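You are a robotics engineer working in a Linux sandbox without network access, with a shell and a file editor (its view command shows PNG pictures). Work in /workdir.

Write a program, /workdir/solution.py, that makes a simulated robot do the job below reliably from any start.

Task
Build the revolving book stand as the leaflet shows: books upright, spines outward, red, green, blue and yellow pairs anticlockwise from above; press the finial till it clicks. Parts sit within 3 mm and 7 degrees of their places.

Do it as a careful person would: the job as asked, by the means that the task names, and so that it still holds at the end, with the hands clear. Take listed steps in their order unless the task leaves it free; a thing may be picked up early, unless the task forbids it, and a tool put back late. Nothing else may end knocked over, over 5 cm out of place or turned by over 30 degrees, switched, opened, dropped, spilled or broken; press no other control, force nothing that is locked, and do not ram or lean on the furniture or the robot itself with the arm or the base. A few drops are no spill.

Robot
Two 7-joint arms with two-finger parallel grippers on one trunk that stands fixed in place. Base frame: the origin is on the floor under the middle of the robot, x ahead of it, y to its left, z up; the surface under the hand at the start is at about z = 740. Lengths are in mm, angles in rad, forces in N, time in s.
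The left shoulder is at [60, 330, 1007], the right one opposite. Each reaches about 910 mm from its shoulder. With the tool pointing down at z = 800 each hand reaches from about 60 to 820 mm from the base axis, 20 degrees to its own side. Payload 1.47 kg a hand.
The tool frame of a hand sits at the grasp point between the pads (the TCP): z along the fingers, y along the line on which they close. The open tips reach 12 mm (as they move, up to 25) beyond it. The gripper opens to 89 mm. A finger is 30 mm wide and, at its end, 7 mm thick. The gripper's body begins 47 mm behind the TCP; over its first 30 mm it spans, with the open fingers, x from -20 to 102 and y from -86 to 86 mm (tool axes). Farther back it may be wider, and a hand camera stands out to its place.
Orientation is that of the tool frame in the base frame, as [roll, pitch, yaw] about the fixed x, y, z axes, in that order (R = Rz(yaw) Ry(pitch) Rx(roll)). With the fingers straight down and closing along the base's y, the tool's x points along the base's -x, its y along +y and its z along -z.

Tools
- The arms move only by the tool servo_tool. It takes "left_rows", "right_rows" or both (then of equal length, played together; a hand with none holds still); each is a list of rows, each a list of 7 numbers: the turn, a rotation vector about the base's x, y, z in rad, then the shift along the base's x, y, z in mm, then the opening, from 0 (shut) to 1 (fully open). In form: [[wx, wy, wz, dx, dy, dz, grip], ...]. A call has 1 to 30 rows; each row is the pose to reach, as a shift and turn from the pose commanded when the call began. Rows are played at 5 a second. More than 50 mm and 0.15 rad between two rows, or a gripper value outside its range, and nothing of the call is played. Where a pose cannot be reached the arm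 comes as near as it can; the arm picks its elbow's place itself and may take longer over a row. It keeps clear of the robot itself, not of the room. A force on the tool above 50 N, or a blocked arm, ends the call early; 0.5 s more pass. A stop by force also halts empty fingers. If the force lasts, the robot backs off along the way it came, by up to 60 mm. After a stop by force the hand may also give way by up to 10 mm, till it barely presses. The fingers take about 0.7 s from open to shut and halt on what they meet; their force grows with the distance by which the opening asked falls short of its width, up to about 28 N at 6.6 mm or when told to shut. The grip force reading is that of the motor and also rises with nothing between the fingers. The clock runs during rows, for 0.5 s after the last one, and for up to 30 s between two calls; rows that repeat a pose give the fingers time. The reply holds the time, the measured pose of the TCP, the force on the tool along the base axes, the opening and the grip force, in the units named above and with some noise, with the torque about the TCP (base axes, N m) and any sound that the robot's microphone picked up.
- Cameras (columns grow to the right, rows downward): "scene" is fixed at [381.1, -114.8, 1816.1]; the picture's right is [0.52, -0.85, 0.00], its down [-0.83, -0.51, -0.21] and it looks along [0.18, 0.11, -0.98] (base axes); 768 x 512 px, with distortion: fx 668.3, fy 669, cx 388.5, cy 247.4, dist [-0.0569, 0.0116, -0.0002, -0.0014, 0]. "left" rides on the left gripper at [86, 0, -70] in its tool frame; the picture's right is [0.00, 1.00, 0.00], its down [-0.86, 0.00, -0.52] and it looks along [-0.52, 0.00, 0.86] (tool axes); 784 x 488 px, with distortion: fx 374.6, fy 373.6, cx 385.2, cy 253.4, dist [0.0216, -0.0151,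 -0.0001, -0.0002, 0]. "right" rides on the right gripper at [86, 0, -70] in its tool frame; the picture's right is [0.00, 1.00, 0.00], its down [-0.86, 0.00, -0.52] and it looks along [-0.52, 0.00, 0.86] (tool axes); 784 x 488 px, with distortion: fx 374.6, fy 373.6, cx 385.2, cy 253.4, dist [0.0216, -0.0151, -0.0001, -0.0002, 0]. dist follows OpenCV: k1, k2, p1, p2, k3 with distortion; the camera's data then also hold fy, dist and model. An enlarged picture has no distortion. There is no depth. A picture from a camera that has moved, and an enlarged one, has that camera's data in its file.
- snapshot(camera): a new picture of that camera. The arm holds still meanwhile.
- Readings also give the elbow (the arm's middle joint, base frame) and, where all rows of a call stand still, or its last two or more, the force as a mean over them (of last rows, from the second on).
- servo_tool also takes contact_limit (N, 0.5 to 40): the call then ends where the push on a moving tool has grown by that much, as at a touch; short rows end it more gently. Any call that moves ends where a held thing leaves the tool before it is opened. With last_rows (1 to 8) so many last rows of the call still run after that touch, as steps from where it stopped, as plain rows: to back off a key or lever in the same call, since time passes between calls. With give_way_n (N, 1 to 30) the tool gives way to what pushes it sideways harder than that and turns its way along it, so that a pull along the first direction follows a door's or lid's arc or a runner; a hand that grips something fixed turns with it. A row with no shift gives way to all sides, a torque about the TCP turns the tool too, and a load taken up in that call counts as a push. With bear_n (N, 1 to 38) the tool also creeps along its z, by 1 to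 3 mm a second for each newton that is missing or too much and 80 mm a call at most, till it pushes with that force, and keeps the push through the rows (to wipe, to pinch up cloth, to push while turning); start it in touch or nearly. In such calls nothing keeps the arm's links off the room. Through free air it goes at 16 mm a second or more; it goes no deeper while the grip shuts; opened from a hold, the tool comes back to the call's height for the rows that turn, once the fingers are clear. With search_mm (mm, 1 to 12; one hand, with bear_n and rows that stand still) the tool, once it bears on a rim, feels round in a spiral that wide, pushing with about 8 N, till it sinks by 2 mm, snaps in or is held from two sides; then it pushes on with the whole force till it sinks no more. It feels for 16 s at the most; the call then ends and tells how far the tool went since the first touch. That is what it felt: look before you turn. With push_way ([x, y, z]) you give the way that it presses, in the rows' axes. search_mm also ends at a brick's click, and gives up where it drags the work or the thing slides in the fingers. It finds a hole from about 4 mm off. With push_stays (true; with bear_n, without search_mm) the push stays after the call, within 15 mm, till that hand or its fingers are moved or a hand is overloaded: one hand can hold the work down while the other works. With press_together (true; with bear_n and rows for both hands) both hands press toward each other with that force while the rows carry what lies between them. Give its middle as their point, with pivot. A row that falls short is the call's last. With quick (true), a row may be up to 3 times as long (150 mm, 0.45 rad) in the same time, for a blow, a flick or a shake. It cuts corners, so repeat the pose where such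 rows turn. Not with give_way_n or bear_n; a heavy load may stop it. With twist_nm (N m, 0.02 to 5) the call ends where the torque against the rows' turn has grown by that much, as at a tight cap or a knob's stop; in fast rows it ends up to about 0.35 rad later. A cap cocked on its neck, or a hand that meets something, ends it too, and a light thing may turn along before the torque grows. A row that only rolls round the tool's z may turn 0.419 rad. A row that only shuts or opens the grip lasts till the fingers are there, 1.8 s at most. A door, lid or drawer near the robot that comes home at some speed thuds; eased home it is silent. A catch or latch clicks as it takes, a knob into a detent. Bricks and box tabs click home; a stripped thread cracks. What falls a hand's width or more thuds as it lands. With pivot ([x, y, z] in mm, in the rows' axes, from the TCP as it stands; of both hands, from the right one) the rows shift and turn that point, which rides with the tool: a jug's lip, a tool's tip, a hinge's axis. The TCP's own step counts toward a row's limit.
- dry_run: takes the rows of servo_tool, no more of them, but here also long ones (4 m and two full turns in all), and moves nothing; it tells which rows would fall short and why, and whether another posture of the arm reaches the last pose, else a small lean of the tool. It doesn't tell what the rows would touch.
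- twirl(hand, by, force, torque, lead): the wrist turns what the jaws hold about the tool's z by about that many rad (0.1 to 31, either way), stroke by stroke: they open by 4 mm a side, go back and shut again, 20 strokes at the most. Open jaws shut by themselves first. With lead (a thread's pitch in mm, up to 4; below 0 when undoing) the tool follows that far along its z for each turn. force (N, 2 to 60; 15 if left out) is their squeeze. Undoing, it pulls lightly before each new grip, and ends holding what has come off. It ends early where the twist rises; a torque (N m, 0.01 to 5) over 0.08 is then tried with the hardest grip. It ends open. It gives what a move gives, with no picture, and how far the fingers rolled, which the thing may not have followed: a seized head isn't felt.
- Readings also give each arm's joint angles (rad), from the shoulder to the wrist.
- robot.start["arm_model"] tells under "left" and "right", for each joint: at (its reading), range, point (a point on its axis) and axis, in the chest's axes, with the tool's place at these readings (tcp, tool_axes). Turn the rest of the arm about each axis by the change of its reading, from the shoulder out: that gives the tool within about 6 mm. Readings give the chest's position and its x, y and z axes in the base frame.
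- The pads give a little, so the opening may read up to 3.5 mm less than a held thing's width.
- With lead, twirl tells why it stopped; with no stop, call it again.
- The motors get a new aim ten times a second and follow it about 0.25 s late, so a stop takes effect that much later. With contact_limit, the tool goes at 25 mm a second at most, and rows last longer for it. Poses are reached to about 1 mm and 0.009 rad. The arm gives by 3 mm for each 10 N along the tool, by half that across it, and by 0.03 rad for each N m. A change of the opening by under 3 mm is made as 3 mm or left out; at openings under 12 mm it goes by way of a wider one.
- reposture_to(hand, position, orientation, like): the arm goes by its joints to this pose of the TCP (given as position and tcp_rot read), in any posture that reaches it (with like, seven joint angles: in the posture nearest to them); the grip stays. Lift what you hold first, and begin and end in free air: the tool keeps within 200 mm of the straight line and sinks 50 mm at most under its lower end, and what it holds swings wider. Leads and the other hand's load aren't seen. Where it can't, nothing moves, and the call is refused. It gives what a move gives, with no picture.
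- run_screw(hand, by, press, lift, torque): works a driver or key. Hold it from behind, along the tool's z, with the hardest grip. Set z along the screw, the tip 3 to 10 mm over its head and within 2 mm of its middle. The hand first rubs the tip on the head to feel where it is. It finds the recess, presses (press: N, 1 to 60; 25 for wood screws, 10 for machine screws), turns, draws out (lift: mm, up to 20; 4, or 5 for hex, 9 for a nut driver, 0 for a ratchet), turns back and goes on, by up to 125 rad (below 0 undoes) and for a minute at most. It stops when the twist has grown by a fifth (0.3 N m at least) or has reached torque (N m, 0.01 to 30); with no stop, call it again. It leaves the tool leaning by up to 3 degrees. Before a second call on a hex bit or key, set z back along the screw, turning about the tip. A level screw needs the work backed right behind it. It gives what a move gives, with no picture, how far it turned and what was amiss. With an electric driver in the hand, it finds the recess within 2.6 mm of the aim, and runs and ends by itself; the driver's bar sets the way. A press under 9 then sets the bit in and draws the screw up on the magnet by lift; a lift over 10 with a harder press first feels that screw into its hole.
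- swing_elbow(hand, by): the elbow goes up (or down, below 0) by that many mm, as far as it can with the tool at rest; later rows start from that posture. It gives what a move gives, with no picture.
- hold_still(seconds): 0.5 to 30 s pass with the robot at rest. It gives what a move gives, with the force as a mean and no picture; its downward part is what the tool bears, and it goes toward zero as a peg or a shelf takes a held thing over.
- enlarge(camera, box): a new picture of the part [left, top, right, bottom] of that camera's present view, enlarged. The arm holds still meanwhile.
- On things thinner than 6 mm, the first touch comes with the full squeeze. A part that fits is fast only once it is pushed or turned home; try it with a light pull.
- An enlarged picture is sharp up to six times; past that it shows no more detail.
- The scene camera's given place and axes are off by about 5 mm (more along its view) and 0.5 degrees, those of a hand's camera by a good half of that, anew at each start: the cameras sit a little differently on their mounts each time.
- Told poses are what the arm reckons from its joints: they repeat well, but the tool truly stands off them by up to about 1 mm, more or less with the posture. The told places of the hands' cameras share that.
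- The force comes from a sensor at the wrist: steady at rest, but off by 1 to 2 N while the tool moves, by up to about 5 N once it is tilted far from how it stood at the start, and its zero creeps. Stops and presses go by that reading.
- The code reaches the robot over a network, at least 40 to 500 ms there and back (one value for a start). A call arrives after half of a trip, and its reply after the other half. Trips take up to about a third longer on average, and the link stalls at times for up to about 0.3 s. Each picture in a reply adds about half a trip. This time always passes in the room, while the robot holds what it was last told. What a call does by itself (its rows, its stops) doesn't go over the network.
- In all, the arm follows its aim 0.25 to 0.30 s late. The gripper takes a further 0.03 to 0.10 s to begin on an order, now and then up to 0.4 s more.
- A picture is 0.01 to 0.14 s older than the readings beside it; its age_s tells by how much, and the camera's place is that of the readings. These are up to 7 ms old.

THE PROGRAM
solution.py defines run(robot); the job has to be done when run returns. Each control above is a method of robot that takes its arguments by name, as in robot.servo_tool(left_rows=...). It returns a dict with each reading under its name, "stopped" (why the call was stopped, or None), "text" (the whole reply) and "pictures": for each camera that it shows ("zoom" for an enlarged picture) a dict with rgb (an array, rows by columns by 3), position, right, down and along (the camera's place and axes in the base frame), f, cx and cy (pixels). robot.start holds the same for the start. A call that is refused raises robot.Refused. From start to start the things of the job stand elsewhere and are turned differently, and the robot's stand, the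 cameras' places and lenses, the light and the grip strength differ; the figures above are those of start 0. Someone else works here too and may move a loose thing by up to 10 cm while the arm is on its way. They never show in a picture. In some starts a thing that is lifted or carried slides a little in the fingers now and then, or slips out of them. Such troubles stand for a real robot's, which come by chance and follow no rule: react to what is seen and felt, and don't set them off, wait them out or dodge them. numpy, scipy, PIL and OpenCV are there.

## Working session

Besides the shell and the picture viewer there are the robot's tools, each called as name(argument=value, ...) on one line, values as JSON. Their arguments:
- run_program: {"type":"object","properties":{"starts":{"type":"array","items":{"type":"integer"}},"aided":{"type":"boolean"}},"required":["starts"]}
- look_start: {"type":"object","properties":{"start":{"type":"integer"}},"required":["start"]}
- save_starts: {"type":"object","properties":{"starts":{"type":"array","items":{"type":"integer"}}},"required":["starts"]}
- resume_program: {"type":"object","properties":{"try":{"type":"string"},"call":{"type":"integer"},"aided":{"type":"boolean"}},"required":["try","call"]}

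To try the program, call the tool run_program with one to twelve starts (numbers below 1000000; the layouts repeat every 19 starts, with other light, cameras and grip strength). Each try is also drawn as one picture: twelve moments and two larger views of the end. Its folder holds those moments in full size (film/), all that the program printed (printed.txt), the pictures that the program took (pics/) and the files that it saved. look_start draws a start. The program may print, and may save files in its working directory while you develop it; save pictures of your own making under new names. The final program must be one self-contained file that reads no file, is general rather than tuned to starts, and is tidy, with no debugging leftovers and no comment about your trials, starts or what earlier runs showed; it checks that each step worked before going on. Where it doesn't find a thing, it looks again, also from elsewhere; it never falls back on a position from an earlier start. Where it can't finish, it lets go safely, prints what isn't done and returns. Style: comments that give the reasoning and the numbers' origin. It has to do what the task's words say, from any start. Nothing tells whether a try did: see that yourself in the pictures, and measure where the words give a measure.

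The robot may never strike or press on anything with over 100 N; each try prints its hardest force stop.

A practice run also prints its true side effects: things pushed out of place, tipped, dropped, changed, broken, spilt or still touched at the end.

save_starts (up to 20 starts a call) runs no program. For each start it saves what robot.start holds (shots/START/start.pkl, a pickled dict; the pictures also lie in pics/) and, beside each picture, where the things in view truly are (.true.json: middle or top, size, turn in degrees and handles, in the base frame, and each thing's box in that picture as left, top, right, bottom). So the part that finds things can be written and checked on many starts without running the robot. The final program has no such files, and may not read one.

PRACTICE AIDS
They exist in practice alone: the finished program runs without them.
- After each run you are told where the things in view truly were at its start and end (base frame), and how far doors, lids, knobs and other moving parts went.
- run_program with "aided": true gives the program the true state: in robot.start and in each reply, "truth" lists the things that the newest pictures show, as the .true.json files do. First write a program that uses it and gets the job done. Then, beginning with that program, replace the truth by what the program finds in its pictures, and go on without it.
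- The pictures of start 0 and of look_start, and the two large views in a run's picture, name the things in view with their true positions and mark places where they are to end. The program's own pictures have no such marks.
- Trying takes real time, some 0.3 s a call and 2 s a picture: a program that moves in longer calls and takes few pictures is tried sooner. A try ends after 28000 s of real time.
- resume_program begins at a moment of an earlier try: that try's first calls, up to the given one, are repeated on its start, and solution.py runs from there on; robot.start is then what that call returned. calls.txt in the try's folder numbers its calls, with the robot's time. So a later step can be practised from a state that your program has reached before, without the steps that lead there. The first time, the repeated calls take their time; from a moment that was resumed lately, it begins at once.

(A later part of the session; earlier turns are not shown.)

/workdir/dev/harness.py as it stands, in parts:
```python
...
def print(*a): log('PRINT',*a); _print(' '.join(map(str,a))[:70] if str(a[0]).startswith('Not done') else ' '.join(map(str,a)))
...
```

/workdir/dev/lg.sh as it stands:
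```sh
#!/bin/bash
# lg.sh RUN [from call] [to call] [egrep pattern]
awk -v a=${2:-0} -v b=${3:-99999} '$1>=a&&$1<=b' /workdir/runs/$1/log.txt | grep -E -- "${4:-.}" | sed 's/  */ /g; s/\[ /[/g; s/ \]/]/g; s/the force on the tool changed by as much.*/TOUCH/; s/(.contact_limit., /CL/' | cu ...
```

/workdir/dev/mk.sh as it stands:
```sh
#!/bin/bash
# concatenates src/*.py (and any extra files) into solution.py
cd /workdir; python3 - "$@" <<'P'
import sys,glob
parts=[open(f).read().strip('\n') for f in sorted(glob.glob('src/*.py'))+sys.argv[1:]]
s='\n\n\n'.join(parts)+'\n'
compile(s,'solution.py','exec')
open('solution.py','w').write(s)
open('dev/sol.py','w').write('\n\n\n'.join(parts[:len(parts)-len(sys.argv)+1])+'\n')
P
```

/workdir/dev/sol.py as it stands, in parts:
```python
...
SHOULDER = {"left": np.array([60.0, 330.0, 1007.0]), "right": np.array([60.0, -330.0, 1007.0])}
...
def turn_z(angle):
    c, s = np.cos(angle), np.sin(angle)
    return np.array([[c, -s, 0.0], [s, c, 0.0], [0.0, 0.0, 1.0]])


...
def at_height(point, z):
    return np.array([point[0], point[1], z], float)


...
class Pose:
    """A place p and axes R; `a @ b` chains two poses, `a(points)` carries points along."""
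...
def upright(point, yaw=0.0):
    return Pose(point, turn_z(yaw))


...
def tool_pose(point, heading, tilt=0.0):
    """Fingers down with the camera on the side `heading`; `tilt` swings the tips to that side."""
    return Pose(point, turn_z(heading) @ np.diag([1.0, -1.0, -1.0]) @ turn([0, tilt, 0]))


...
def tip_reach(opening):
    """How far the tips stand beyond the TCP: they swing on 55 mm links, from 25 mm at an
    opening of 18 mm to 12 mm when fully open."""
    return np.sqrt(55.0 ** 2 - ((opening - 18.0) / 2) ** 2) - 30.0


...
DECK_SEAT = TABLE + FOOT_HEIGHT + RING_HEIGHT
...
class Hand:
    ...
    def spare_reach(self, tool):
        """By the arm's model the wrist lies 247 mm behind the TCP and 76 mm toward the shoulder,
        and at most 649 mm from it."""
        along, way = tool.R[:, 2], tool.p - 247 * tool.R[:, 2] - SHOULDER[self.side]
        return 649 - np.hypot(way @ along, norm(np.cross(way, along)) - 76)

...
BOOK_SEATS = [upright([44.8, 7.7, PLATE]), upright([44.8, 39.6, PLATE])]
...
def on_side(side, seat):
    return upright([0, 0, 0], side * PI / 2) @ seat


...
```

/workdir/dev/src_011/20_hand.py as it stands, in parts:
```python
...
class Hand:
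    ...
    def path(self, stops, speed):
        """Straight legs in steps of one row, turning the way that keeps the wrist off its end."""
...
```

```bash
cd /workdir && cat dev/harness.py dev/drive.py; W=230 dev/lg.sh 020_start52 570 590
```

```text
import pickle as _pk, time as _time, os as _os, traceback as _tb
np.set_printoptions(precision=2,suppress=True,linewidth=200)
_PLAN=[]; _RNG=[]; _JOB=[]; _LOG=[]; _VIEWS=[]; _CROPS=[]; _N=[0]; _T=[0.0]; _TRUTH=[None]; _FITS=[]
def log(*a):
    _LOG.append('%d %.0f '%(_N[0],_T[0])+' '.join(('%.2f'%x if isinstance(x,float) else str(x)) for x in a))
    open('log.txt','a').write(_LOG[-1]+'\n')
def ps(p): return '%s yaw %.2f lean %s'%(p.p,np.degrees(p.yaw),np.degrees(np.arcsin(np.clip(p.R[:2,2],-1,1))))
class _Spy:
    def __init__(s,r): s.r=r; s.start=r.start; s.Refused=r.Refused
    def __getattr__(s,n):
        f=getattr(s.r,n)
        def g(**k):
            _N[0]+=1
            drop=False
            if _PLAN and n=='servo_tool' and _JOB[0].working.thing:
                h=_JOB[0].working; key=h.side+'_rows'
                if len(k[key])>_PLAN[0]:
                    i=_PLAN.pop(); drop=True; k=dict({key:k[key][:i+2]}); log('DROP',h.thing)
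                    for row in k[key][i:]: row[6]=(h.grasp.width+12)/89
                else: _PLAN[0]-=len(k[key])
            try:
                r=f(**k)
                if drop: _N[0]+=1; r=dict(f(**{key:[[0]*7]}),stopped='the held thing left the tool')
            except Exception as e: log('REFUSED',n,e); raise
            _T[0]=r.get('clock',_T[0])
            if r.get('truth'): _TRUTH[0]=r['truth']
            if n in('servo_tool','reposture_to','swing_elbow'):
                side=k.get('hand') or ('left' if 'left_rows' in k else 'right'); rows=k.get(side+'_rows',[[0]*7])
                opt={a:b for a,b in k.items() if a in('contact_limit','bear_n','search_mm','give_way_n')}
                ex={a:b for a,b in r.items() if not(a.startswith(('left','right','chest')) or a in('clock','text','pictures','truth')) and b}
                log('  .',side[0],n[:3],len(rows),np.round(rows[-1][3:6],1),*opt.items(),'->',r[side+'_position'],'F',r[side+'_ft_force'],'o',r[side+'_opening'],'j357',np.array(r[side+'_joint angles'])[[2,4,6]],ex or '')
            return r
        return g
_vi=View.__init__
def _vinit(s,pic,hand):
    _vi(s,pic,hand); s.n=len(_VIEWS)
    _VIEWS.append(dict(side=hand.side,call=_N[0],jpg=cv2.imencode('.jpg',np.ascontiguousarray(pic['rgb'],np.uint8),[1,98,cv2.IMWRITE_JPEG_SAMPLING_FACTOR,cv2.IMWRITE_JPEG_SAMPLING_FACTOR_444])[1],pic={k:v for k,v in pic.items() if k!='rgb'},tool=(hand.pose.p,hand.pose.R),opening=hand.opening,truth=_TRUTH[0],load=hand.thing and (hand.thing.shape.name,hand.thing.pose.p,hand.thing.pose.R)))
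View.__init__=_vinit
_bf=best_fit
def best_fit(shape,guess,views,spread,about=(0,0,0),screens=()):
    f=_bf(shape,guess,views,spread,about,screens)
    log('fit#%d'%len(_FITS),shape.name,[getattr(v,'n',-1) for v in views],'s=%.2f'%f.support,ps(f.pose),'step',f.step[:3],np.degrees(f.step[3:]))
    _FITS.append(dict(shape=shape.name,guess=(guess.p,guess.R),pose=(f.pose.p,f.pose.R),views=[getattr(v,'n',-1) for v in views],spread=spread,about=about,support=f.support,screens=[(t.shape.name,t.pose.p,t.pose.R) for t in screens]))
    return f
_print=print
def print(*a): log('PRINT',*a); _print(' '.join(map(str,a))[:70] if str(a[0]).startswith('Not done') else ' '.join(map(str,a)))
def _dump(hands):
    _pk.dump(dict(views=_VIEWS,fits=_FITS,mount={h.side:(h.mount.p,h.mount.R) for h in hands},balance={h.side:h.balance for h in hands}),open('dump.pkl','wb'))
import re as _re, io as _io, zlib as _zl
_SH={s.name:s for s in (FOOT,RING,LOWER_DECK,TOP_DECK,PARTITION,POST,FINIAL,BOOK,LEAFLET,*TRAYS)}
class _P(_pk.Pickler):
    def persistent_id(s,o):
        if isinstance(o,Shape): return o.name
        if isinstance(o,_Spy): return 'robot'
def _vget(s):
    d=dict(s.__dict__); d.pop('smooth'); d.pop('masks',None); d['rgb']=cv2.imencode('.jpg',s.rgb,[1,95])[1]; return d
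def _vset(s,d):
    s.__dict__.update(d); s.rgb=cv2.imdecode(d['rgb'],1); s.smooth=cv2.GaussianBlur(s.rgb.astype(np.float32),(0,0),0.9); s.masks={}
View.__getstate__=_vget; View.__setstate__=_vset
import sys as _sys, types as _ty
_m=_ty.ModuleType('_ck'); _sys.modules['_ck']=_m
for _c in (Job,Hand,View,Pose,Thing,Grasp,Table): _c.__module__='_ck'; setattr(_m,_c.__name__,_c)
def _wrap(cls,name,show):
    f=getattr(cls,name)
    def g(s,*a,**k):
        r=f(s,*a,**k); log(name.upper(),*show(s,r,*a)); return r
    setattr(cls,name,g)
_wrap(Bench,'restock',lambda s,r,*a:['missing',[(k.name,c) for k,c in s.missing() if k in a[2]],len(s.table.fixtures),'; '.join('%s %s %.0f%s'%(t,t.pose.p.round(),np.degrees(t.pose.yaw),'' if t.stands else ' up %s'%t.pose.R[2]) for t in s.loose[::-1] if t.shape in a[2])])
_pick=Bench.pick
def _pick2(s,h,t):
    g=s.trying
    log('PICK',t,ps(t.pose),'up',t.pose.R[2],'bottom',float(t.bottom),*(['grasp',ps(g),'w',float(g.width),'room',float(h.room(s.obstacles(t),g,g.opening)),'cost',float(g.cost),'set',float(g.set_tilt)] if g else []))
    return _pick(s,h,t)
Bench.pick=_pick2
_wrap(Job,'see_finial',lambda s,r,*a:[float(r)])
_wrap(Bench,'calibrate_on',lambda s,r,h,d:[h.mount.p,np.degrees(turn_vector(h.mount.R))])
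_sl=Bench.see_load
def _sl2(s,h):
    was=h.held
    try: _sl(s,h)
    finally: log('SEE_LOAD',h.thing,'n',len(h.trace.edges),'moved',h.held.p-was.p,np.degrees(turn_vector(h.held.R@was.R.T)))
Bench.see_load=_sl2
_wrap(Hand,'lower',lambda s,r,*a:[s.thing,r,s.thing.pose.p,float(a[0])])
_wrap(Hand,'settle',lambda s,r,*a:[ps(a[0].inverse()@s.thing.pose)])
_wrap(Job,'see_book',lambda s,r,*a:[ps(r)])
_att=Job.attempt
def _attempt(s,name,hand,step):
    if name==_STOP: raise SystemExit
    if _re.search(_SKIP,name): return True
    log('STEP',name)
    _PLAN[:]=[int(_RNG[0].integers(2,55))] if _re.search(_DROP,name) else []
    b=_io.BytesIO(); _P(b).dump((s,name,_N[0])); open('ck_%d.pkl'%_N[0],'wb').write(b.getvalue())
    return _att(s,name,hand,step)
Job.attempt=_attempt
def run(robot):
    robot=_Spy(robot)
    if _CK:
        class U(_pk.Unpickler):
            def persistent_load(s,i): return robot if i=='robot' else _SH[i]
        import base64
        job,first,_N[0]=U(_io.BytesIO(base64.b64decode(_CK))).load()
    else: job,first=Job(robot),None
    _JOB[:]=[job]; _RNG[:]=[np.random.default_rng(int(abs(sum(robot.start['left_position'])*10)+robot.start['pictures']['left']['rgb'].sum()%1000))]
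    try:
        steps=list(job.steps()); k=[n for n,_,_ in steps].index(first) if first else 0
        if hasattr(job,'work'): job.work(steps[k:])
        else:
            for st in steps[k:]: job.attempt(*st)
    except SystemExit: pass
    except Trouble as t: print(t)
    except Exception: print(_tb.format_exc()[-700:])
    _dump([job.left,job.right])
_cal=calibrate
def calibrate(*a):
    r=_cal(*a); log('MISFIT',r[1]); return r
570 863 . l ser 2 [-0. -0. 7.9] -> [330.4, 41.3, 803.0] F [0.5, 0.6, -1.3] o 52.50 j357 [-0.06 -1.09 -1.28] 
571 864 . l ser 3 [-0. -0. 15.8] -> [330.6, 41.6, 818.7] F [0.7, 0.5, -0.5] o 52.50 j357 [-0.05 -1. -1.37] 
572 866 . l ser 4 [0. 0. 131.4] -> [330.2, 41.1, 950.7] F [0.3, 0.8, -0.9] o 52.50 j357 [-0.09 -0.59 -1.79] 
573 867 . l swi 1 [0 0 0] -> [330.4, 41.3, 950.3] F [0.2, 0.3, -0.9] o 52.50 j357 [-0.09 -0.59 -1.78] 
574 872 . l ser 20 [94.2 237.5 25.3] -> [424.0, 279.3, 975.2] F [0.3, 0.8, -1.1] o 52.50 j357 [-0.52 0.31 -1.01] 
575 874 . l ser 7 [28.3 71.2 7.6] -> [453.1, 350.2, 983.1] F [0.7, 0.6, -1.2] o 52.50 j357 [-0.57 0.5 -0.58] 
576 876 . l swi 1 [0 0 0] -> [453.0, 349.9, 982.6] F [0.8, 0.3, -1.2] o 52.50 j357 [-0.24 -0.03 -0.11] 
577 880 . l ser 20 [-0. -0. -98.1] CL6) -> [453.7, 350.0, 915.5] F [0.7, 0.3, -1.0] o 38.50 j357 [-0.34 -0.15 0.02] {'stopped': 'stopped in row 14 (left hand): the held thing left the tool; the commanded pose is now the measured o
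577 880 PRINT partition 4, attempt 1: the partition slipped out of the fingers
578 881 . l ser 1 [0. 0. 0.] -> [453.7, 349.8, 915.5] F [0.6, 0.4, -1.0] o 46.60 j357 [-0.34 -0.15 0.02] 
579 882 . l ser 2 [0. 0. 29.9] -> [453.4, 349.7, 945.8] F [0.7, 0.3, -1.1] o 46.60 j357 [-0.33 -0.11 -0.04] 
580 887 . l ser 18 [-28.3 35.6 19.5] -> [425.3, 385.6, 965.1] F [0.1, 0.4, -0.2] o 88.80 j357 [0.4 3.06 -1.16] 
581 888 . l swi 1 [0 0 0] -> [425.4, 385.6, 965.1] F [0.0, 0.5, -0.3] o 88.80 j357 [0.39 3.06 -1.17] 
583 890 . l swi 1 [0 0 0] -> [425.4, 385.6, 965.1] F [0.0, 0.7, -0.3] o 88.80 j357 [0.39 3.06 -1.17] 
584 893 . l ser 12 [33.1 -15.8 10.] -> [458.4, 370.0, 974.9] F [0.0, 0.5, -0.4] o 88.80 j357 [0.66 2.94 -2.53] 
585 894 . l swi 1 [0 0 0] -> [458.3, 370.1, 974.9] F [-0.1, 0.7, -0.4] o 88.80 j357 [0.66 2.94 -2.53] 
587 896 . l swi 1 [0 0 0] -> [458.3, 370.1, 974.9] F [-0.1, 0.7, -0.5] o 88.80 j357 [0.66 2.94 -2.53] 
588 900 . l ser 20 [9.5 -31.7 -8.8] -> [467.9, 337.1, 966.0] F [-0.1, 0.6, -0.3] o 88.80 j357 [0.22 3.07 0.21] 
589 904 . l ser 15 [6.6 -22.2 -6.2] -> [474.1, 315.7, 959.8] F [0.1, 0.6, -0.4] o 88.80 j357 [0.17 3.08 2.21] 
590 905 . l swi 1 [0 0 0] -> [474.1, 315.7, 959.8] F [0.2, 0.6, -0.3] o 88.80 j357 [0.17 3.08 2.21] 
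```

```bash
cd /workdir && ls runs/020_start52 | head -20; sed -n 575,582p runs/020_start52/calls.txt | cut -c1-400; W=260 dev/lg.sh 020_start52 500 577 'PICK|PRINT|RESTOCK|STEP'; cat dev/arm.py
```

```text
calls.txt
ck_0.pkl
ck_153.pkl
ck_183.pkl
ck_214.pkl
ck_47.pkl
ck_555.pkl
ck_70.pkl
ck_96.pkl
dump.pkl
film
film.png
log.txt
pics
printed.txt
solution.py
575 874.5 s servo_tool
576 876.1 s swing_elbow
577 879.6 s servo_tool
578 881.0 s servo_tool
579 882.3 s servo_tool
580 886.8 s servo_tool
581 888.0 s swing_elbow
582 888.3 s snapshot
506 768 RESTOCK missing [] 3 partition [304. 42. 766.] 152 up [0.01 -1. -0.]; finial [386. 374. 751.] 0 up [-1. 0. -0.]; partition [479. 46. 748.] 90; top deck [402. 194. 748.] 0; post [380. -455. 746.] -0; post [381. -402. 752.] -0; post [381. -289. 754.] -0;
511 783 PICK partition [478.72 46.23 747.9] yaw 90.37 lean [0. 0.] up [-0. 0. 1.] bottom 748.00 grasp [478.72 46.23 835.51] yaw 90.37 lean [-0. -0.] w 5.00 room 15.00 cost 0.00 set 0.00
555 837 STEP partition 4
560 844 PICK partition [303.66 41.31 765.61] yaw 83.14 lean [89.66 -0.34] up [-0. -1. -0.] bottom 763.11 grasp [330.54 41.16 790.97] yaw -0.34 lean [25.78 -0.15] w 51.70 room 12.97 cost 12.62 set 1.12
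577 880 PRINT partition 4, attempt 1: the partition slipped out of the fingers
import pickle,numpy as np,sys
from scipy.spatial.transform import Rotation as Ro
from scipy.optimize import least_squares
np.set_printoptions(precision=2,suppress=True,linewidth=170)
S=pickle.load(open('/workdir/shots/0/start.pkl','rb')); M=S['arm_model']['left']
J=[{k:M[k][i] for k in('at','range','point','axis')} for i in range(7)]
def fk(q):
    R=np.eye(3);p=np.zeros(3)
    for j,a in zip(J,q):
        r=Ro.from_rotvec(np.array(j['axis'])/np.linalg.norm(j['axis'])*(a-j['at'])).as_matrix(); pt=np.array(j['point'])
        p=p+R@(pt-r@pt); R=R@r
    return R@np.array(M['tcp'])+p+[0,0,1007],R@np.array(M['tool_axes']).T
def ik(p,z=(0,0,-1),q0=(0,1.5,1)):
    f=lambda x:fk([0,x[0],0,x[1],0,x[2],0])
    r=least_squares(lambda x:np.r_[(f(x)[0]-p)[[0,2]],200*(f(x)[1][:,2]-z)],q0); return r.x,r.cost
if __name__=='__main__':
    print([j['range'] for j in J])
    for z in (780,850,945,1020,1070):
        print(z,*['x%d %s'%(x,ik(np.array([x,330,z]))[0]) for x in (260,350,450,550,650)])
```

```bash
cd /workdir && export OMP_NUM_THREADS=1 OPENBLAS_NUM_THREADS=1 && dev/mk.sh && cat > dev/t_reach.py <<'E'
import sys; sys.path.insert(0,'/workdir/dev')
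from sol import *
class H(Hand):
    def __init__(s): s.side='right'; s.sign=-1; s.thing=None
h=H()
tips = tool_pose([25, 0, 14], 0.0, -0.14) @ Pose([15, 0, -tip_reach(12)])
for d in (520,530,540,545,550,560):
    w=[]
    for b in np.radians([25,35,45,55]):
        c=at_height(SHOULDER['right']+d*turn_z(b)[:,0],DECK_SEAT)
        w.append([round(min(h.spare_reach(upright(c,y)@on_side(s,seat)@Pose([29,0,0])@tips) for s in range(4) for seat in BOOK_SEATS)) for y in (0,-0.3,0.3)])
    print(d,w)
E
python3 dev/t_reach.py; for r in runs/020_start* runs/016_start*; do echo -n "$r "; grep -m1 'LOWER lower deck' $r/log.txt | cut -c1-80 | tr '\n' ' '; grep -c 'PICK foot' $r/log.txt; done; sed -n '/^class Table/,$p' src/16_find.py
```

```text
520 [[46, 58, 45], [52, 70, 44], [61, 66, 47], [74, 57, 54]]
530 [[36, 48, 35], [42, 60, 34], [51, 56, 37], [64, 47, 44]]
540 [[26, 38, 25], [32, 50, 24], [41, 46, 28], [54, 37, 34]]
545 [[21, 33, 20], [27, 45, 19], [36, 41, 23], [49, 32, 29]]
550 [[16, 29, 15], [22, 40, 14], [32, 36, 18], [44, 27, 24]]
560 [[6, 19, 5], [12, 31, 5], [22, 26, 8], [35, 17, 14]]
runs/020_start46 144 264 LOWER lower deck None [520.43 -71.37 765.42] 766.00 1
runs/020_start47 99 191 LOWER lower deck None [383.01 -83.38 765.59] 766.00 0
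runs/020_start48 120 257 LOWER lower deck None [446.57 -91.79 765.11] 766.00 0
runs/020_start49 104 187 LOWER lower deck None [458.7 -74.8 765.2] 766.00 0
runs/020_start50 123 242 LOWER lower deck None [537.56 -41.74 765.97] 766.00 1
runs/020_start51 121 226 LOWER lower deck None [ 478.93 -118.31  765.5 ] 766.00 1
runs/020_start52 150 308 LOWER lower deck None [ 459.92 -129.81  765.69] 766.00 1
runs/020_start53 119 255 LOWER lower deck None [514.55 -76.05 766.12] 766.00 1
runs/020_start57 162 347 LOWER lower deck None [525.63 -22.31 765.66] 766.00 1
runs/020_start59 95 193 LOWER lower deck None [488.62 -44.52 766.04] 766.00 0
runs/020_start61 136 311 LOWER lower deck None [ 465.84 -124.46  766.14] 766.00 1
runs/020_start62 154 347 LOWER lower deck None [ 380.79 -138.56  765.45] 766.00 1
runs/016_start31 105 234 LOWER lower deck None [537.55 -40.22 765.75] 766.00 1
runs/016_start35 103 242 LOWER lower deck None [477.52 -35.23 765.67] 766.00 1
runs/016_start37 124 269 LOWER lower deck None [508.91 -82.33 765.49] 766.00 1
runs/016_start39 133 318 LOWER lower deck None [ 340.73 -134.16  765.22] 766.00 1
runs/016_start41 125 258 LOWER lower deck None [520.41 -64.06 765.84] 766.00 1
runs/016_start44 122 264 LOWER lower deck None [501.43  13.39 765.7 ] 766.00 1
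runs/016_start45 122 242 LOWER lower deck None [ 478.26 -111.45  766.17] 766.00 1
runs/016_start46 122 258 LOWER lower deck None [520.29 -70.49 766.01] 766.00 1
class Table:
    """What stays put: the top's extent, and the leaflet's board and the two trays, each of which
    leaves an oblong gap of its own size in the felt."""

    def __init__(self, views):
        plan = Plan(views)
        felt = plan.stack("felt", [TABLE])[0].max(0)
        self.felt = np.uint8(cv2.medianBlur(felt, 5) > 0.5)
        wide = cv2.erode(np.uint8(plan.layer("felt", TABLE) > 0.5), np.ones((15, 15), np.uint8))
        hull = cv2.convexHull(cv2.findNonZero(cv2.dilate(wide, np.ones((21, 21), np.uint8))))
        self.area = cv2.fillConvexPoly(np.zeros(Plan.SHAPE, np.float32), hull, 1)
        self.fixtures, gaps = [], self.area * (1 - felt)
        for shape in (LEAFLET, *TRAYS):
            pattern, lean = (leaflet_foot, LEAFLET_LEAN) if shape is LEAFLET else (oblong(*shape.size[:2] / 2, 2, 8), 0)
            match = plan.match([(gaps, pattern)], 242, np.radians(np.arange(-21, 22, 1.5)))
            for _, pose in plan.peaks({TABLE: match}, 0.5, 100, 1):
                self.fixtures.append(Thing(shape, pose @ Pose(R=turn([0, lean, 0]))))
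                cells = (self.fixtures[-1].cloud[:, :2] - Plan.LOW) / Plan.CELL
                cv2.fillConvexPoly(gaps, cv2.convexHull(np.int32(cells[:, ::-1])), 0)

    def spots(self, foot=None):
        """Places 6 mm apart, and how far each is from anything but bare felt, were the foot taken away."""
        places = Plan.place(np.dstack(np.indices(Plan.SHAPE)))
        felt = self.felt | (np.linalg.norm(places - foot.pose.p[:2], axis=2) < 75) if foot else self.felt
        bare = cv2.distanceTransform(np.pad(felt[1:-1, 1:-1], 1), cv2.DIST_L2, 5)[::4, ::4].ravel() * Plan.CELL
        return np.c_[places[::4, ::4].reshape(-1, 2), np.full(len(bare), TABLE)], bare
```

```bash
cd /workdir && W=330 dev/lg.sh 020_start48 0 9999 'PRINT|RESTOCK|PICK top' | head -50
```

```text
16 25 RESTOCK missing [] 2 post [332. -297. 752.] -0; post [332. -242. 752.] -0; post [332. -353. 752.] -0; post [332. -409. 753.] 0; yellow book [415. -297. 749.] -179; green book [415. -239. 749.] 176; yellow book [379. -468. 740.] -8; blue book [507. -239. 748.] 178; red book [506. -297. 749.] -177; green book [593. -354. 738
32 59 RESTOCK missing [('lower deck', None), ('partition', None)] 3 finial [525. 68. 766.] 160 up [-0.99 -0. -0.1]; bearing ring [301. 7. 751.] 0; partition [351. 96. 755.] 89; partition [435. 97. 750.] 90; partition [393. 96. 751.] 90; top deck [356. 243. 755.] -0; foot [450. -92. 744.] 0
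32 59 PRINT looking the kit over, attempt 1: no lower deck is in sight
41 98 RESTOCK missing [('partition', None)] 3 lower deck [521. 241. 748.] 90; finial [525. 68. 766.] 160 up [-0.99 -0. -0.1]; bearing ring [301. 7. 751.] 0; partition [351. 96. 755.] 89; partition [435. 97. 750.] 90; partition [393. 96. 751.] 90; top deck [356. 243. 755.] -0; foot [450. -92. 744.] 0; post [332. -297. 752.] -0; p
56 132 RESTOCK missing [] 3 finial [443. -320. 752.] -178 up [-1. -0. -0.01]; partition [310. 96. 758.] 89; lower deck [522. 244. 752.] 90; bearing ring [302. 7. 751.] 0; partition [351. 96. 756.] 89; partition [435. 96. 752.] 90; partition [393. 96. 752.] 90; top deck [356. 242. 756.] -0; foot [450. -91. 743.] -0; post [332. -2
67 169 RESTOCK missing [] 3 finial [522. 67. 761.] 157 up [-0.99 0. -0.1]; bearing ring [298. 4. 741.] -0; partition [306. 94. 749.] 90; partition [347. 94. 749.] 90; partition [390. 95. 749.] 90; partition [431. 94. 749.] 90; top deck [353. 242. 748.] -0; foot [447. -92. 740.] -0; lower deck [518. 242. 748.] 90
266 437 RESTOCK missing [] 3 post [330. -297. 751.] -0; post [330. -353. 751.] -0; post [331. -241. 751.] 0; post [330. -409. 751.] 0; yellow book [413. -296. 748.] -179; yellow book [377. -468. 739.] -8; blue book [506. -239. 748.] 178; red book [506. -297. 748.] -177; green book [414. -239. 748.] 176; green book [592. -353. 74
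505 755 PRINT green book 2, attempt 1: the green book slipped out of the fingers
515 771 RESTOCK missing [] 3 green book [414. -239. 748.] 176; yellow book [413. -296. 747.] -179; yellow book [377. -468. 739.] -8; blue book [505. -238. 747.] 178; blue book [445. -352. 747.] -114; finial [522. 67. 761.] 157 up [-0.99 0. -0.1]; top deck [353. 242. 748.] -0
623 939 PRINT blue book 2, attempt 1: the blue book slipped out of the fingers
631 952 RESTOCK missing [] 3 blue book [418. -258. 774.] 27 up [-1. -0. -0.01]; yellow book [413. -296. 747.] -179; yellow book [377. -468. 739.] -8; finial [522. 67. 761.] 157 up [-0.99 0. -0.1]; top deck [353. 242. 748.] -0
752 1171 PRINT blue book 2, attempt 2: the blue book cannot be got ready
761 1187 RESTOCK missing [] 3 blue book [689. -370. 766.] 90 up [-1. 0. -0.01]; yellow book [413. -296. 747.] -179; yellow book [377. -468. 739.] -8; finial [522. 67. 761.] 157 up [-0.99 0. -0.1]; top deck [353. 242. 748.] -0
957 1474 PRINT the top deck, attempt 1: the top deck is not where it was seen
966 1489 RESTOCK missing [] 3 top deck [405. 203. 756.] 1 up [0. 0. -1.]; finial [522. 67. 761.] 157 up [-0.99 0. -0.1]
975 1511 PICK top deck [404.97 202.89 755.44] yaw 1.22 lean [-0. 0.] up [0. 0. -1.] bottom 733.44
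975 1511 PRINT the top deck, attempt 2: there is no room for the fingers round the top deck
985 1526 RESTOCK missing [] 3 top deck [405. 203. 755.] 1 up [0. -0. -1.]; finial [522. 67. 761.] 157 up [-0.99 0. -0.1]
997 1550 PICK top deck [404.96 202.98 755.54] yaw 1.24 lean [-0. 0.] up [0. 0. -1.] bottom 733.54
997 1550 PRINT the top deck, attempt 3: there is no room for the fingers round the top deck
1006 1565 RESTOCK missing [] 3 top deck [405. 203. 755.] 1 up [0. -0. -1.]; finial [522. 67. 761.] 157 up [-0.99 0. -0.1]
1018 1589 PICK top deck [405.64 202.7 754.22] yaw 1.21 lean [-0. 0.] up [0. 0. -1.] bottom 732.22
1018 1589 PRINT the top deck, attempt 4: there is no room for the fingers round the top deck
1027 1603 RESTOCK missing [] 3 top deck [405. 203. 755.] 1 up [0. -0. -1.]; finial [522. 67. 761.] 157 up [-0.99 0. -0.1]
1039 1627 PICK top deck [405.24 203.05 754.95] yaw 1.22 lean [-0. 0.] up [0. 0. -1.] bottom 732.95
1039 1627 PRINT the top deck, attempt 5: there is no room for the fingers round the top deck
1048 1640 RESTOCK missing [] 3 top deck [405. 203. 755.] 1 up [-0. -0. -1.]; finial [522. 67. 761.] 157 up [-0.99 0. -0.1]
1060 1664 PICK top deck [404.77 203.07 755.95] yaw 1.23 lean [-0. 0.] up [0. 0. -1.] bottom 733.95
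1060 1664 PRINT the top deck, attempt 6: there is no room for the fingers round the top deck
1069 1678 RESTOCK missing [] 3 top deck [405. 203. 755.] 1 up [0. -0. -1.]; finial [522. 67. 761.] 157 up [-0.99 0. -0.1]
1081 1703 PICK top deck [404.99 202.9 755.39] yaw 1.22 lean [-0. 0.] up [0. 0. -1.] bottom 733.39
1081 1703 PRINT the top deck, attempt 7: there is no room for the fingers round the top deck
1090 1716 RESTOCK missing [] 3 top deck [405. 203. 755.] 1 up [-0. -0. -1.]; finial [522. 67. 761.] 157 up [-0.99 0. -0.1]
1102 1739 PICK top deck [405.38 202.75 754.71] yaw 1.22 lean [-0. 0.] up [0. 0. -1.] bottom 732.71
1102 1739 PRINT the top deck, attempt 8: there is no room for the fingers round the top deck
1102 1739 PRINT Not done: the top deck, the finial
```

```bash
cd /workdir && export OMP_NUM_THREADS=1 OPENBLAS_NUM_THREADS=1 && sed -i 's/h.spare_reach(upright(c,y)@on_side(s,seat)@Pose(\[29,0,0\])@tips)/h.spare_reach(h.lifted(upright(c,y)@on_side(s,seat)@Pose([29,0,0])@tips,POST_TIPS))/' dev/t_reach.py && python3 dev/t_reach.py; cat src/12_shapes.py | sed -n '/^class Thing/,$p'; sed -n '/^def find_fallen/,/^def cover_of/p' src/16_find.py
```

```text
520 [[32, 44, 31], [38, 56, 30], [47, 51, 34], [60, 42, 40]]
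530 [[23, 35, 21], [28, 46, 21], [38, 42, 24], [50, 33, 31]]
540 [[13, 25, 12], [19, 37, 11], [28, 32, 14], [41, 23, 21]]
545 [[8, 20, 7], [14, 32, 6], [23, 27, 9], [36, 18, 16]]
550 [[3, 15, 2], [9, 27, 1], [18, 22, 4], [31, 13, 11]]
560 [[-7, 6, -8], [-1, 17, -8], [9, 13, -5], [21, 4, 1]]
class Thing:
    """A part and where it was last seen or put."""

    def __init__(self, shape, pose, cover=None):
        self.shape, self.pose, self.cover = shape, pose, cover
        self.home = None    # where it was last taken from
        self.seat = None    # its pose on the lower deck, once it is there

    def at(self, pose):
        return Thing(self.shape, pose, self.cover)

    @property
    def colours(self):
        return [self.shape.colour, self.cover] if self.cover else [self.shape.colour]

    @property
    def cloud(self):
        return self.pose(self.shape.cloud)

    @property
    def middle(self):
        return self.pose(self.shape.middle)

    @property
    def bottom(self):
        return self.cloud[:, 2].min()

    @property
    def top(self):
        return self.cloud[:, 2].max()

    @property
    def stands(self):
        return self.pose.R[2, 2] > 0.85

    @property
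    def slant(self):
        """The turn, in its own axes, that would lay it flat on its lowest face."""
        up = self.pose.R[2]
        return np.cross(np.sign(up) * (abs(up) == abs(up).max()), up)

    def turn_by(self, vector):
        self.pose = nudged(self.pose, np.r_[0, 0, 0, vector], self.shape.middle)

    def simplify(self):
        """Of poses that look alike, takes the one with z upward and, for a turned part, y level."""
        if self.shape in SAME_UPSIDE_DOWN and self.pose.R[2, 2] < -0.1:
            self.turn_by([0, PI, 0])
        if isinstance(self.shape, Turned) and not self.stands:
            self.turn_by([0, 0, np.arctan2(-self.pose.R[2, 1], -self.pose.R[2, 0])])

    def __str__(self):
        return f"{self.cover} {self.shape.name}" if self.cover else self.shape.name
def find_fallen(thing, views, known, rivals, area):
    """Poses of a thing that may lie anyhow: it has to fill, and stay inside, its colour's patch in
    every view. Random poses are tried where the patches meet, and the best are bred on."""
    parts, dice = patches(thing), Fit.DICE
    maps = [[worth * votes_map(view, colour, known, rivals, area) for colour, _, _, worth in parts]
            for view in views]
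    halo = grid(*[(-1, 0, 1)] * 3)[::2] * (thing.shape.size / 2 + 12)

    def votes(view, layer, points):
        u, v = np.clip(view.project(points.reshape(-1, 3)) + 0.5, 0, np.subtract(view.size, 1)).astype(int).T
        return layer[v, u].reshape(points.shape[:-1])

    def rate(middles, turns):
        total = count = spill = 0
        for view, layers in zip(views, maps):
            eyes = np.einsum("ni,nij->nj", view.camera.p - middles, turns)
            for layer, (_, points, normals, _) in zip(layers, parts):
                facing = eyes @ normals.T >= 40 * abs(normals).sum(1)
                total += (votes(view, layer, middles[:, None] + points @ turns.transpose(0, 2, 1)) * facing).sum(1)
                count += facing.sum(1)
            spill += np.maximum(votes(view, layers[0], middles[:, None] + halo @ turns.transpose(0, 2, 1)), 0).mean(1)
        sunk = np.maximum(TABLE - middles[:, 2] - (turns[:, 2] @ parts[0][1].T).min(1), 0)
        return total / count - 0.5 * spill / len(views) - 0.02 * sunk

    cells = Plan.place(4 * np.argwhere(area[::4, ::4]))
    space = np.vstack([np.c_[cells, np.full(len(cells), TABLE + z)] for z in (4, 12, 22, 34, 47, 65, 90, 125)])
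    cast = np.array([[votes(view, layer, space) for layer in layers] for view, layers in zip(views, maps)], float)
    promise = np.maximum(cast.max(1).sum(0) - 0.7, 0) ** 3 * (cast[:, 0].max(0) > 0.5)
    if not promise.any():
        return []
    count = 6000
    squarely = Rotation.create_group("O").as_matrix()[dice.integers(24, size=count)]
    turns = turn(dice.normal(size=(count, 3)) * dice.random((count, 1)) ** 2) @ turn(
        UP * dice.uniform(0, 2 * PI, (count, 1))) @ squarely
    middles = dice.choice(space, count, p=promise / promise.sum())
    scores, found = rate(middles, turns), []
    for _ in range(30):
        middle, R = middles[scores.argmax()], turns[scores.argmax()]
        # Later picks are steered toward other places.
        scores[scores.argmax()] = -9
        scores -= 0.02 * (np.linalg.norm(middles - middle, axis=1) < 40)
        for size in (1, 1, 0.7, 0.5, 0.35, 0.25, 0.15, 0.1):
            steps = np.vstack([np.zeros(6), dice.normal(size=(100, 6))]) * size
            brood = middle + 7 * steps[:, :3], turn(0.25 * steps[:, 3:]) @ R
            rated = rate(*brood)
            middle, R = (trials[rated.argmax()] for trials in brood)
        found.append((rated.max(), Pose(middle - R @ thing.shape.middle, R)))
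    kept = []
    for score, pose in sorted(found, key=lambda pair: -pair[0]):
        middle = pose(thing.shape.middle)
        if score > 0.1 and sum(norm(other(thing.shape.middle) - middle) < 100 for _, other in kept) < 5:
            kept.append((0.4 + 0.5 * score, pose))
    return kept[:12]


def shown_on(thing, name, points, views, screens):
    """The mean of a mask over those of a thing's own points that are in sight; NaN if few are."""
    shown = np.concatenate([view.shows(name, thing.pose(points), [thing, *screens]) for view in views])
    return shown.mean() if len(shown) > 5 else np.nan


def cover_of(book, views, screens):
```

```bash
cd /workdir && W=250 dev/lg.sh 020_start47 0 9999 'PRINT|RESTOCK|PICK (blue|part)' | head -60;  W=250 dev/lg.sh 020_start48 631 800 'PRINT|PICK|LOWER'
```

```text
16 26 RESTOCK missing [('post', None)] 2 post [329. -241. 748.] -0; post [328. -297. 747.] -0; post [329. -354. 748.] -0; yellow book [504. -357. 751.] 179; yellow book [411. -299. 750.] -179; green book [504. -415. 751.] -176; blue book [592. -370. 
32 62 RESTOCK missing [('partition', None)] 3 finial [552. 20. 759.] -171 up [-0.99 0. -0.11]; bearing ring [490. 104. 757.] -0; partition [432. 95. 745.] 90; partition [348. 94. 750.] 90; partition [389. 95. 758.] 90; top deck [353. 241. 755.] 0; lo
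47 104 RESTOCK missing [] 3 finial [550. 20. 752.] -171 up [-0.99 0. -0.11]; bearing ring [490. 105. 748.] -0; partition [302. 95. 749.] 84; partition [431. 95. 749.] 90; partition [347. 94. 748.] 91; partition [388. 95. 749.] 90; top deck [351. 242.
107 200 PICK partition [388.89 95.21 747.9] yaw 90.08 lean [-0. 0.] up [-0. -0. 1.] bottom 748.00 grasp [388.89 95.21 835.51] yaw 90.08 lean [0. -0.] w 5.00 room 15.00 cost 0.00 set 0.00
134 232 PICK partition [346.63 96.46 747.9] yaw 90.20 lean [0. -0.] up [0. 0. 1.] bottom 748.00 grasp [346.63 96.46 835.51] yaw 90.20 lean [-0. 0.] w 5.00 room 15.00 cost 0.00 set 0.00
145 249 PRINT partition 2, attempt 1: the partition slipped out of the fingers
153 261 RESTOCK missing [('post', None)] 3 partition [395. 68. 754.] 1 up [-0.13 0.93 0.34]; finial [550. 20. 752.] -171 up [-0.99 0. -0.11]; partition [302. 95. 749.] 84; partition [430. 95. 748.] 91; top deck [351. 242. 748.] 0; post [329. -241. 74
158 276 PICK partition [430.67 95.2 747.9] yaw 90.19 lean [0. 0.] up [-0. 0. 1.] bottom 748.00 grasp [430.67 95.2 835.51] yaw 90.19 lean [-0. -0.] w 5.00 room 15.00 cost 0.00 set 0.00
189 312 PICK partition [304.2 95.55 747.9] yaw 90.04 lean [0. -0.] up [0. 0. 1.] bottom 748.00 grasp [304.2 95.55 835.51] yaw -89.96 lean [-0. 0.] w 5.00 room 15.00 cost 0.00 set 0.00
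220 353 PICK partition [395.12 68.45 753.73] yaw 0.48 lean [21.28 -59.73] up [-0.13 0.93 0.35] bottom 748.00 grasp [413.07 34.61 793.5] yaw 109.92 lean [1. -24.07] w 51.70 room 10.70 cost 21.26 set 0.04
228 369 PRINT partition 4, attempt 1: the fingers missed the partition
238 386 RESTOCK missing [('post', None)] 3 partition [394. 68. 754.] -1 up [-0.14 0.93 0.33]; finial [550. 21. 752.] -171 up [-0.99 -0. -0.12]; top deck [351. 242. 748.] 0; post [329. -241. 748.] -0; post [328. -297. 747.] -0; post [329. -354. 748.] 
244 403 PICK partition [394.74 67.58 754.16] yaw -2.40 lean [21.57 -59.98] up [-0.15 0.93 0.34] bottom 748.00 grasp [413.23 33.75 792.99] yaw 109.88 lean [0.16 -24.4] w 51.70 room 10.05 cost 21.04 set 0.05
252 420 PRINT partition 4, attempt 2: the fingers missed the partition
262 437 RESTOCK missing [('post', None)] 3 partition [394. 67. 754.] -2 up [-0.15 0.93 0.32]; finial [550. 21. 752.] -171 up [-0.99 -0. -0.1]; top deck [351. 242. 748.] 0; post [329. -241. 748.] -0; post [328. -297. 747.] -0; post [329. -354. 748.] -
267 454 PICK partition [394.12 66.33 754.56] yaw -3.27 lean [23.34 -58.83] up [-0.17 0.93 0.33] bottom 748.00 grasp [412.86 35.12 790.55] yaw 111.46 lean [13.93 -56.86] w 51.70 room 14.58 cost 9.69 set -0.87
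282 481 PRINT partition 4, attempt 3: the partition slipped out of the fingers
293 498 RESTOCK missing [('post', None)] 3 partition [548. 59. 752.] 87 up [-0.06 1. 0.02]; finial [550. 21. 752.] -171 up [-0.99 -0. -0.1]; top deck [351. 242. 748.] 0; post [329. -241. 748.] -0; post [328. -297. 747.] -0; post [329. -354. 748.] -0;
298 515 PICK partition [548.11 59.65 751.77] yaw 71.12 lean [19.38 70.62] up [-0.05 1. 0.] bottom 748.00 grasp [555.82 85.43 777.64] yaw 70.62 lean [10.74 23.3] w 51.70 room 9.71 cost 13.63 set 1.12
326 570 PRINT partition 4, attempt 4: the partition is not where it was seen
334 582 RESTOCK missing [('post', None)] 3 partition [666. 279. 742.] 91 up [-0. -0.98 0.19]; finial [550. 21. 752.] -171 up [-0.99 -0. -0.1]; top deck [351. 242. 748.] 0; post [329. -241. 748.] -0; post [328. -297. 747.] -0; post [329. -354. 748.] -
339 597 PICK partition [665.37 278.51 742.75] yaw 94.74 lean [-80.35 -0.63] up [-0.01 -0.99 0.17] bottom 740.00 grasp [623.28 278.25 768.22] yaw -179.24 lean [42.98 0.02] w 51.70 room 14.60 cost 7.57 set -0.65
371 653 PICK partition [670.36 277.8 739.9] yaw -60.36 lean [-0. 0.] up [0. 0. 1.] bottom 740.00 grasp [670.36 277.8 827.51] yaw 119.64 lean [0. -0.] w 5.00 room 15.00 cost 0.00 set 0.00
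441 744 RESTOCK missing [('post', None)] 3 post [330. -298. 751.] 0; post [330. -354. 751.] 0; post [330. -242. 751.] -0; red book [425. -414. 749.] -162; yellow book [413. -297. 749.] -178; yellow book [505. -355. 749.] 179; red book [505. -297. 749
527 863 PRINT post 4, attempt 1: no post is in sight
536 877 RESTOCK missing [] 3 post [330. -409. 750.] -105; red book [425. -414. 749.] -162; yellow book [413. -297. 749.] -178; yellow book [505. -355. 749.] 179; red book [505. -297. 749.] -177; green book [505. -413. 749.] -176; blue book [505. -239
646 1042 PRINT green book 1, attempt 1: the book is not where it was seen
654 1056 RESTOCK missing [] 3 green book [505. -413. 748.] -176; yellow book [412. -297. 748.] -179; yellow book [505. -355. 748.] 179; blue book [505. -239. 747.] 178; green book [430. -237. 749.] 41; blue book [592. -367. 739.] 113; finial [550. 21
657 1071 PRINT green book 1, attempt 2: the book is not where it was seen
665 1086 RESTOCK missing [] 3 green book [504. -413. 747.] -176; yellow book [412. -297. 747.] -179; yellow book [505. -355. 748.] 179; blue book [505. -239. 747.] 178; green book [430. -237. 749.] 41; blue book [592. -367. 739.] 113; finial [550. 21
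703 1151 PRINT green book 2, attempt 1: the book is not where it was seen
713 1167 RESTOCK missing [] 3 green book [505. -413. 748.] -176; yellow book [412. -297. 748.] -179; yellow book [505. -355. 748.] 179; blue book [504. -239. 748.] 178; blue book [592. -367. 739.] 113; finial [550. 21. 752.] -171 up [-0.99 -0. -0.1];
717 1188 PRINT green book 2, attempt 2: the book is not where it was seen
728 1208 RESTOCK missing [] 3 green book [505. -413. 747.] -176; yellow book [413. -297. 748.] -179; yellow book [505. -355. 748.] 179; blue book [505. -239. 747.] 178; blue book [592. -367. 739.] 113; finial [550. 21. 752.] -171 up [-0.99 -0. -0.1];
730 1221 PRINT green book 2, attempt 3: the book is not where it was seen
738 1236 RESTOCK missing [] 3 green book [505. -413. 748.] -176; yellow book [412. -297. 748.] -179; yellow book [505. -355. 748.] 179; blue book [504. -239. 748.] 178; blue book [592. -367. 739.] 113; finial [550. 21. 752.] -171 up [-0.99 -0. -0.1];
755 1276 PRINT green book 2, attempt 4: the green book slipped out of the fingers
765 1290 RESTOCK missing [] 3 green book [433. -218. 750.] -98; yellow book [413. -297. 748.] -179; yellow book [505. -355. 748.] 179; blue book [505. -239. 748.] 178; blue book [592. -367. 739.] 113; finial [550. 21. 752.] -171 up [-0.99 -0. -0.1]; 
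778 1324 PRINT green book 2, attempt 5: the green book slipped out of the fingers
787 1339 RESTOCK missing [] 3 green book [435. -234. 748.] -90; yellow book [413. -297. 749.] -179; yellow book [505. -354. 748.] 179; blue book [505. -239. 748.] 178; blue book [592. -367. 739.] 113; finial [550. 21. 752.] -171 up [-0.99 -0. -0.1]; 
826 1407 PICK blue book [592.82 -366.4 740.] yaw 113.22 lean [0. 0.] up [-0. 0. 1.] bottom 740.00 grasp [585.13 -348.47 816.92] yaw 113.22 lean [-0. -0.] w 24.00 room 15.00 cost 0.00 set 0.00
834 1417 PRINT blue book 1, attempt 1: the blue book slipped out of the fingers
843 1430 RESTOCK missing [] 3 blue book [590. -325. 740.] 110; yellow book [413. -297. 749.] -179; yellow book [505. -355. 748.] 179; blue book [505. -239. 748.] 178; finial [550. 21. 752.] -171 up [-0.99 -0. -0.1]; top deck [351. 242. 748.] 0
848 1451 PICK blue book [589.99 -325.31 740.] yaw 110.23 lean [-0. 0.] up [-0. -0. 1.] bottom 740.00 grasp [583.25 -307.01 816.92] yaw -69.77 lean [0. -0.] w 24.00 room 15.00 cost 0.00 set 0.00
872 1480 PRINT blue book 1, attempt 2: the blue book does not stand on the deck
880 1495 RESTOCK missing [('book', 'blue')] 3 yellow book [413. -297. 749.] -179; yellow book [505. -355. 748.] 179; blue book [505. -239. 748.] 178; finial [550. 19. 751.] -170 up [-1. 0. -0.05]; top deck [351. 242. 748.] 0
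892 1531 RESTOCK missing [] 3 blue book [575. -614. 776.] -137 up [-0.96 0.24 0.14]; yellow book [414. -297. 749.] -179; yellow book [505. -355. 748.] 179; blue book [505. -239. 748.] 178; finial [550. 19. 751.] -170 up [-1. 0. -0.05]; top deck [351.
898 1556 PICK blue book [504.64 -238.16 748.] yaw 178.20 lean [-0. 0.] up [-0. 0. 1.] bottom 748.00 grasp [485.15 -237.55 824.92] yaw 178.20 lean [0. -0.] w 24.00 room 15.00 cost 0.00 set 0.00
923 1587 PRINT blue book 1, attempt 3: the blue book does not go down onto the deck
943 1625 RESTOCK missing [] 3 blue book [575. -614. 776.] -137 up [-0.96 0.24 0.14]; yellow book [414. -297. 749.] -179; yellow book [505. -355. 748.] 179; blue book [505. -238. 750.] 178; finial [550. 19. 752.] -170 up [-0.99 0. -0.12]; top deck [35
949 1639 PICK blue book [503.37 -237.67 748.] yaw 178.49 lean [-0. 0.] up [-0. 0. 1.] bottom 748.00 grasp [483.88 -237.16 824.92] yaw 178.49 lean [0. -0.] w 24.00 room 15.00 cost 0.00 set 0.00
967 1663 PRINT blue book 1, attempt 4: the right arm met something
968 1665 PRINT blue book 1, attempt 5: the right arm met something
995 1711 RESTOCK missing [] 3 blue book [575. -614. 776.] -137 up [-0.96 0.24 0.14]; yellow book [414. -297. 749.] -179; yellow book [505. -355. 748.] 179; blue book [503. -238. 748.] 179; finial [550. 19. 751.] -170 up [-1. 0. -0.08]; top deck [351.
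1004 1728 PICK blue book [503.16 -237.83 748.] yaw 178.96 lean [-0. 0.] up [-0. 0. 1.] bottom 748.00 grasp [483.66 -237.48 824.92] yaw 178.96 lean [0. -0.] w 24.00 room 15.00 cost 0.00 set 0.00
1029 1759 PRINT blue book 1, attempt 6: the blue book does not go down onto the deck
1033 1768 PRINT blue book 1, attempt 7: the blue book slipped out of the fingers
1048 1790 RESTOCK missing [] 3 blue book [575. -614. 776.] -137 up [-0.96 0.24 0.14]; yellow book [414. -297. 749.] -179; yellow book [505. -355. 748.] 179; blue book [503. -239. 921.] 179; finial [549. 20. 750.] -171 up [-1. -0. -0.02]; top deck [35
1050 1800 PRINT blue book 1, attempt 8: the book is not where it was seen
1050 1800 PRINT Not done: blue book 1, blue book 2, yellow book 1, yellow book 2, checking yellow book 2, checking yellow book 1, checking blue book 2, checking blue book 1, checking green book 2, checking green book 1, checking red book 2, checking 
636 982 PICK blue book [419.12 -257.66 773.] yaw 27.73 lean [62.27 27.73] up [-1. 0. -0.] bottom 748.00 grasp [444.51 -230.75 796.47] yaw 117.73 lean [-0. -0.] w 70.00 room 13.58 cost 18.02 set 0.00
651 1010 LOWER blue book None [622.24 -344.63 764.48] 765.19
661 1022 PICK blue book [622.12 -345.46 765.] yaw 89.70 lean [0.3 89.7] up [-1. 0. -0.] bottom 740.00 grasp [622.33 -305.77 798.96] yaw -90.30 lean [-0.13 -25.78] w 24.00 room 15.00 cost 6.42 set 1.12
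683 1062 LOWER blue book None [676.59 -339.68 740.71] 740.10
696 1078 PICK blue book [687.17 -333.1 810.] yaw -149.60 lean [0. 0.] up [0. 0. -1.] bottom 740.00 grasp [681.99 -336.14 818.46] yaw -149.60 lean [36.01 20.17] w 24.00 room 15.00 cost 22.15 set -0.82
718 1119 LOWER blue book None [653.42 -334.05 767.4] 765.04
732 1137 PICK blue book [653.1 -333.91 765.] yaw 0.19 lean [89.81 0.19] up [-1. 0. -0.] bottom 740.00 grasp [688.1 -333.8 788.47] yaw 90.19 lean [-0. -0.] w 70.00 room 15.00 cost 17.44 set 0.00
747 1166 LOWER blue book None [688.29 -369.44 764.41] 765.38
752 1171 PRINT blue book 2, attempt 2: the blue book cannot be got ready
766 1193 PICK blue book [689.25 -370.09 765.] yaw 89.80 lean [0.2 89.8] up [-1. 0. -0.] bottom 740.00 grasp [689.37 -335.09 794.92] yaw 89.80 lean [-0. 0.] w 24.00 room 15.00 cost 17.35 set -0.00
781 1220 LOWER blue book None [723.59 -334.39 764.72] 765.18
791 1231 PICK blue book [723.69 -334.82 765.] yaw -180.00 lean [-90. -0.] up [-1. 0. -0.] bottom 740.00 grasp [680.54 -334.82 795.41] yaw -180.00 lean [60.16 0.] w 24.00 room 15.00 cost 7.03 set -0.52
```

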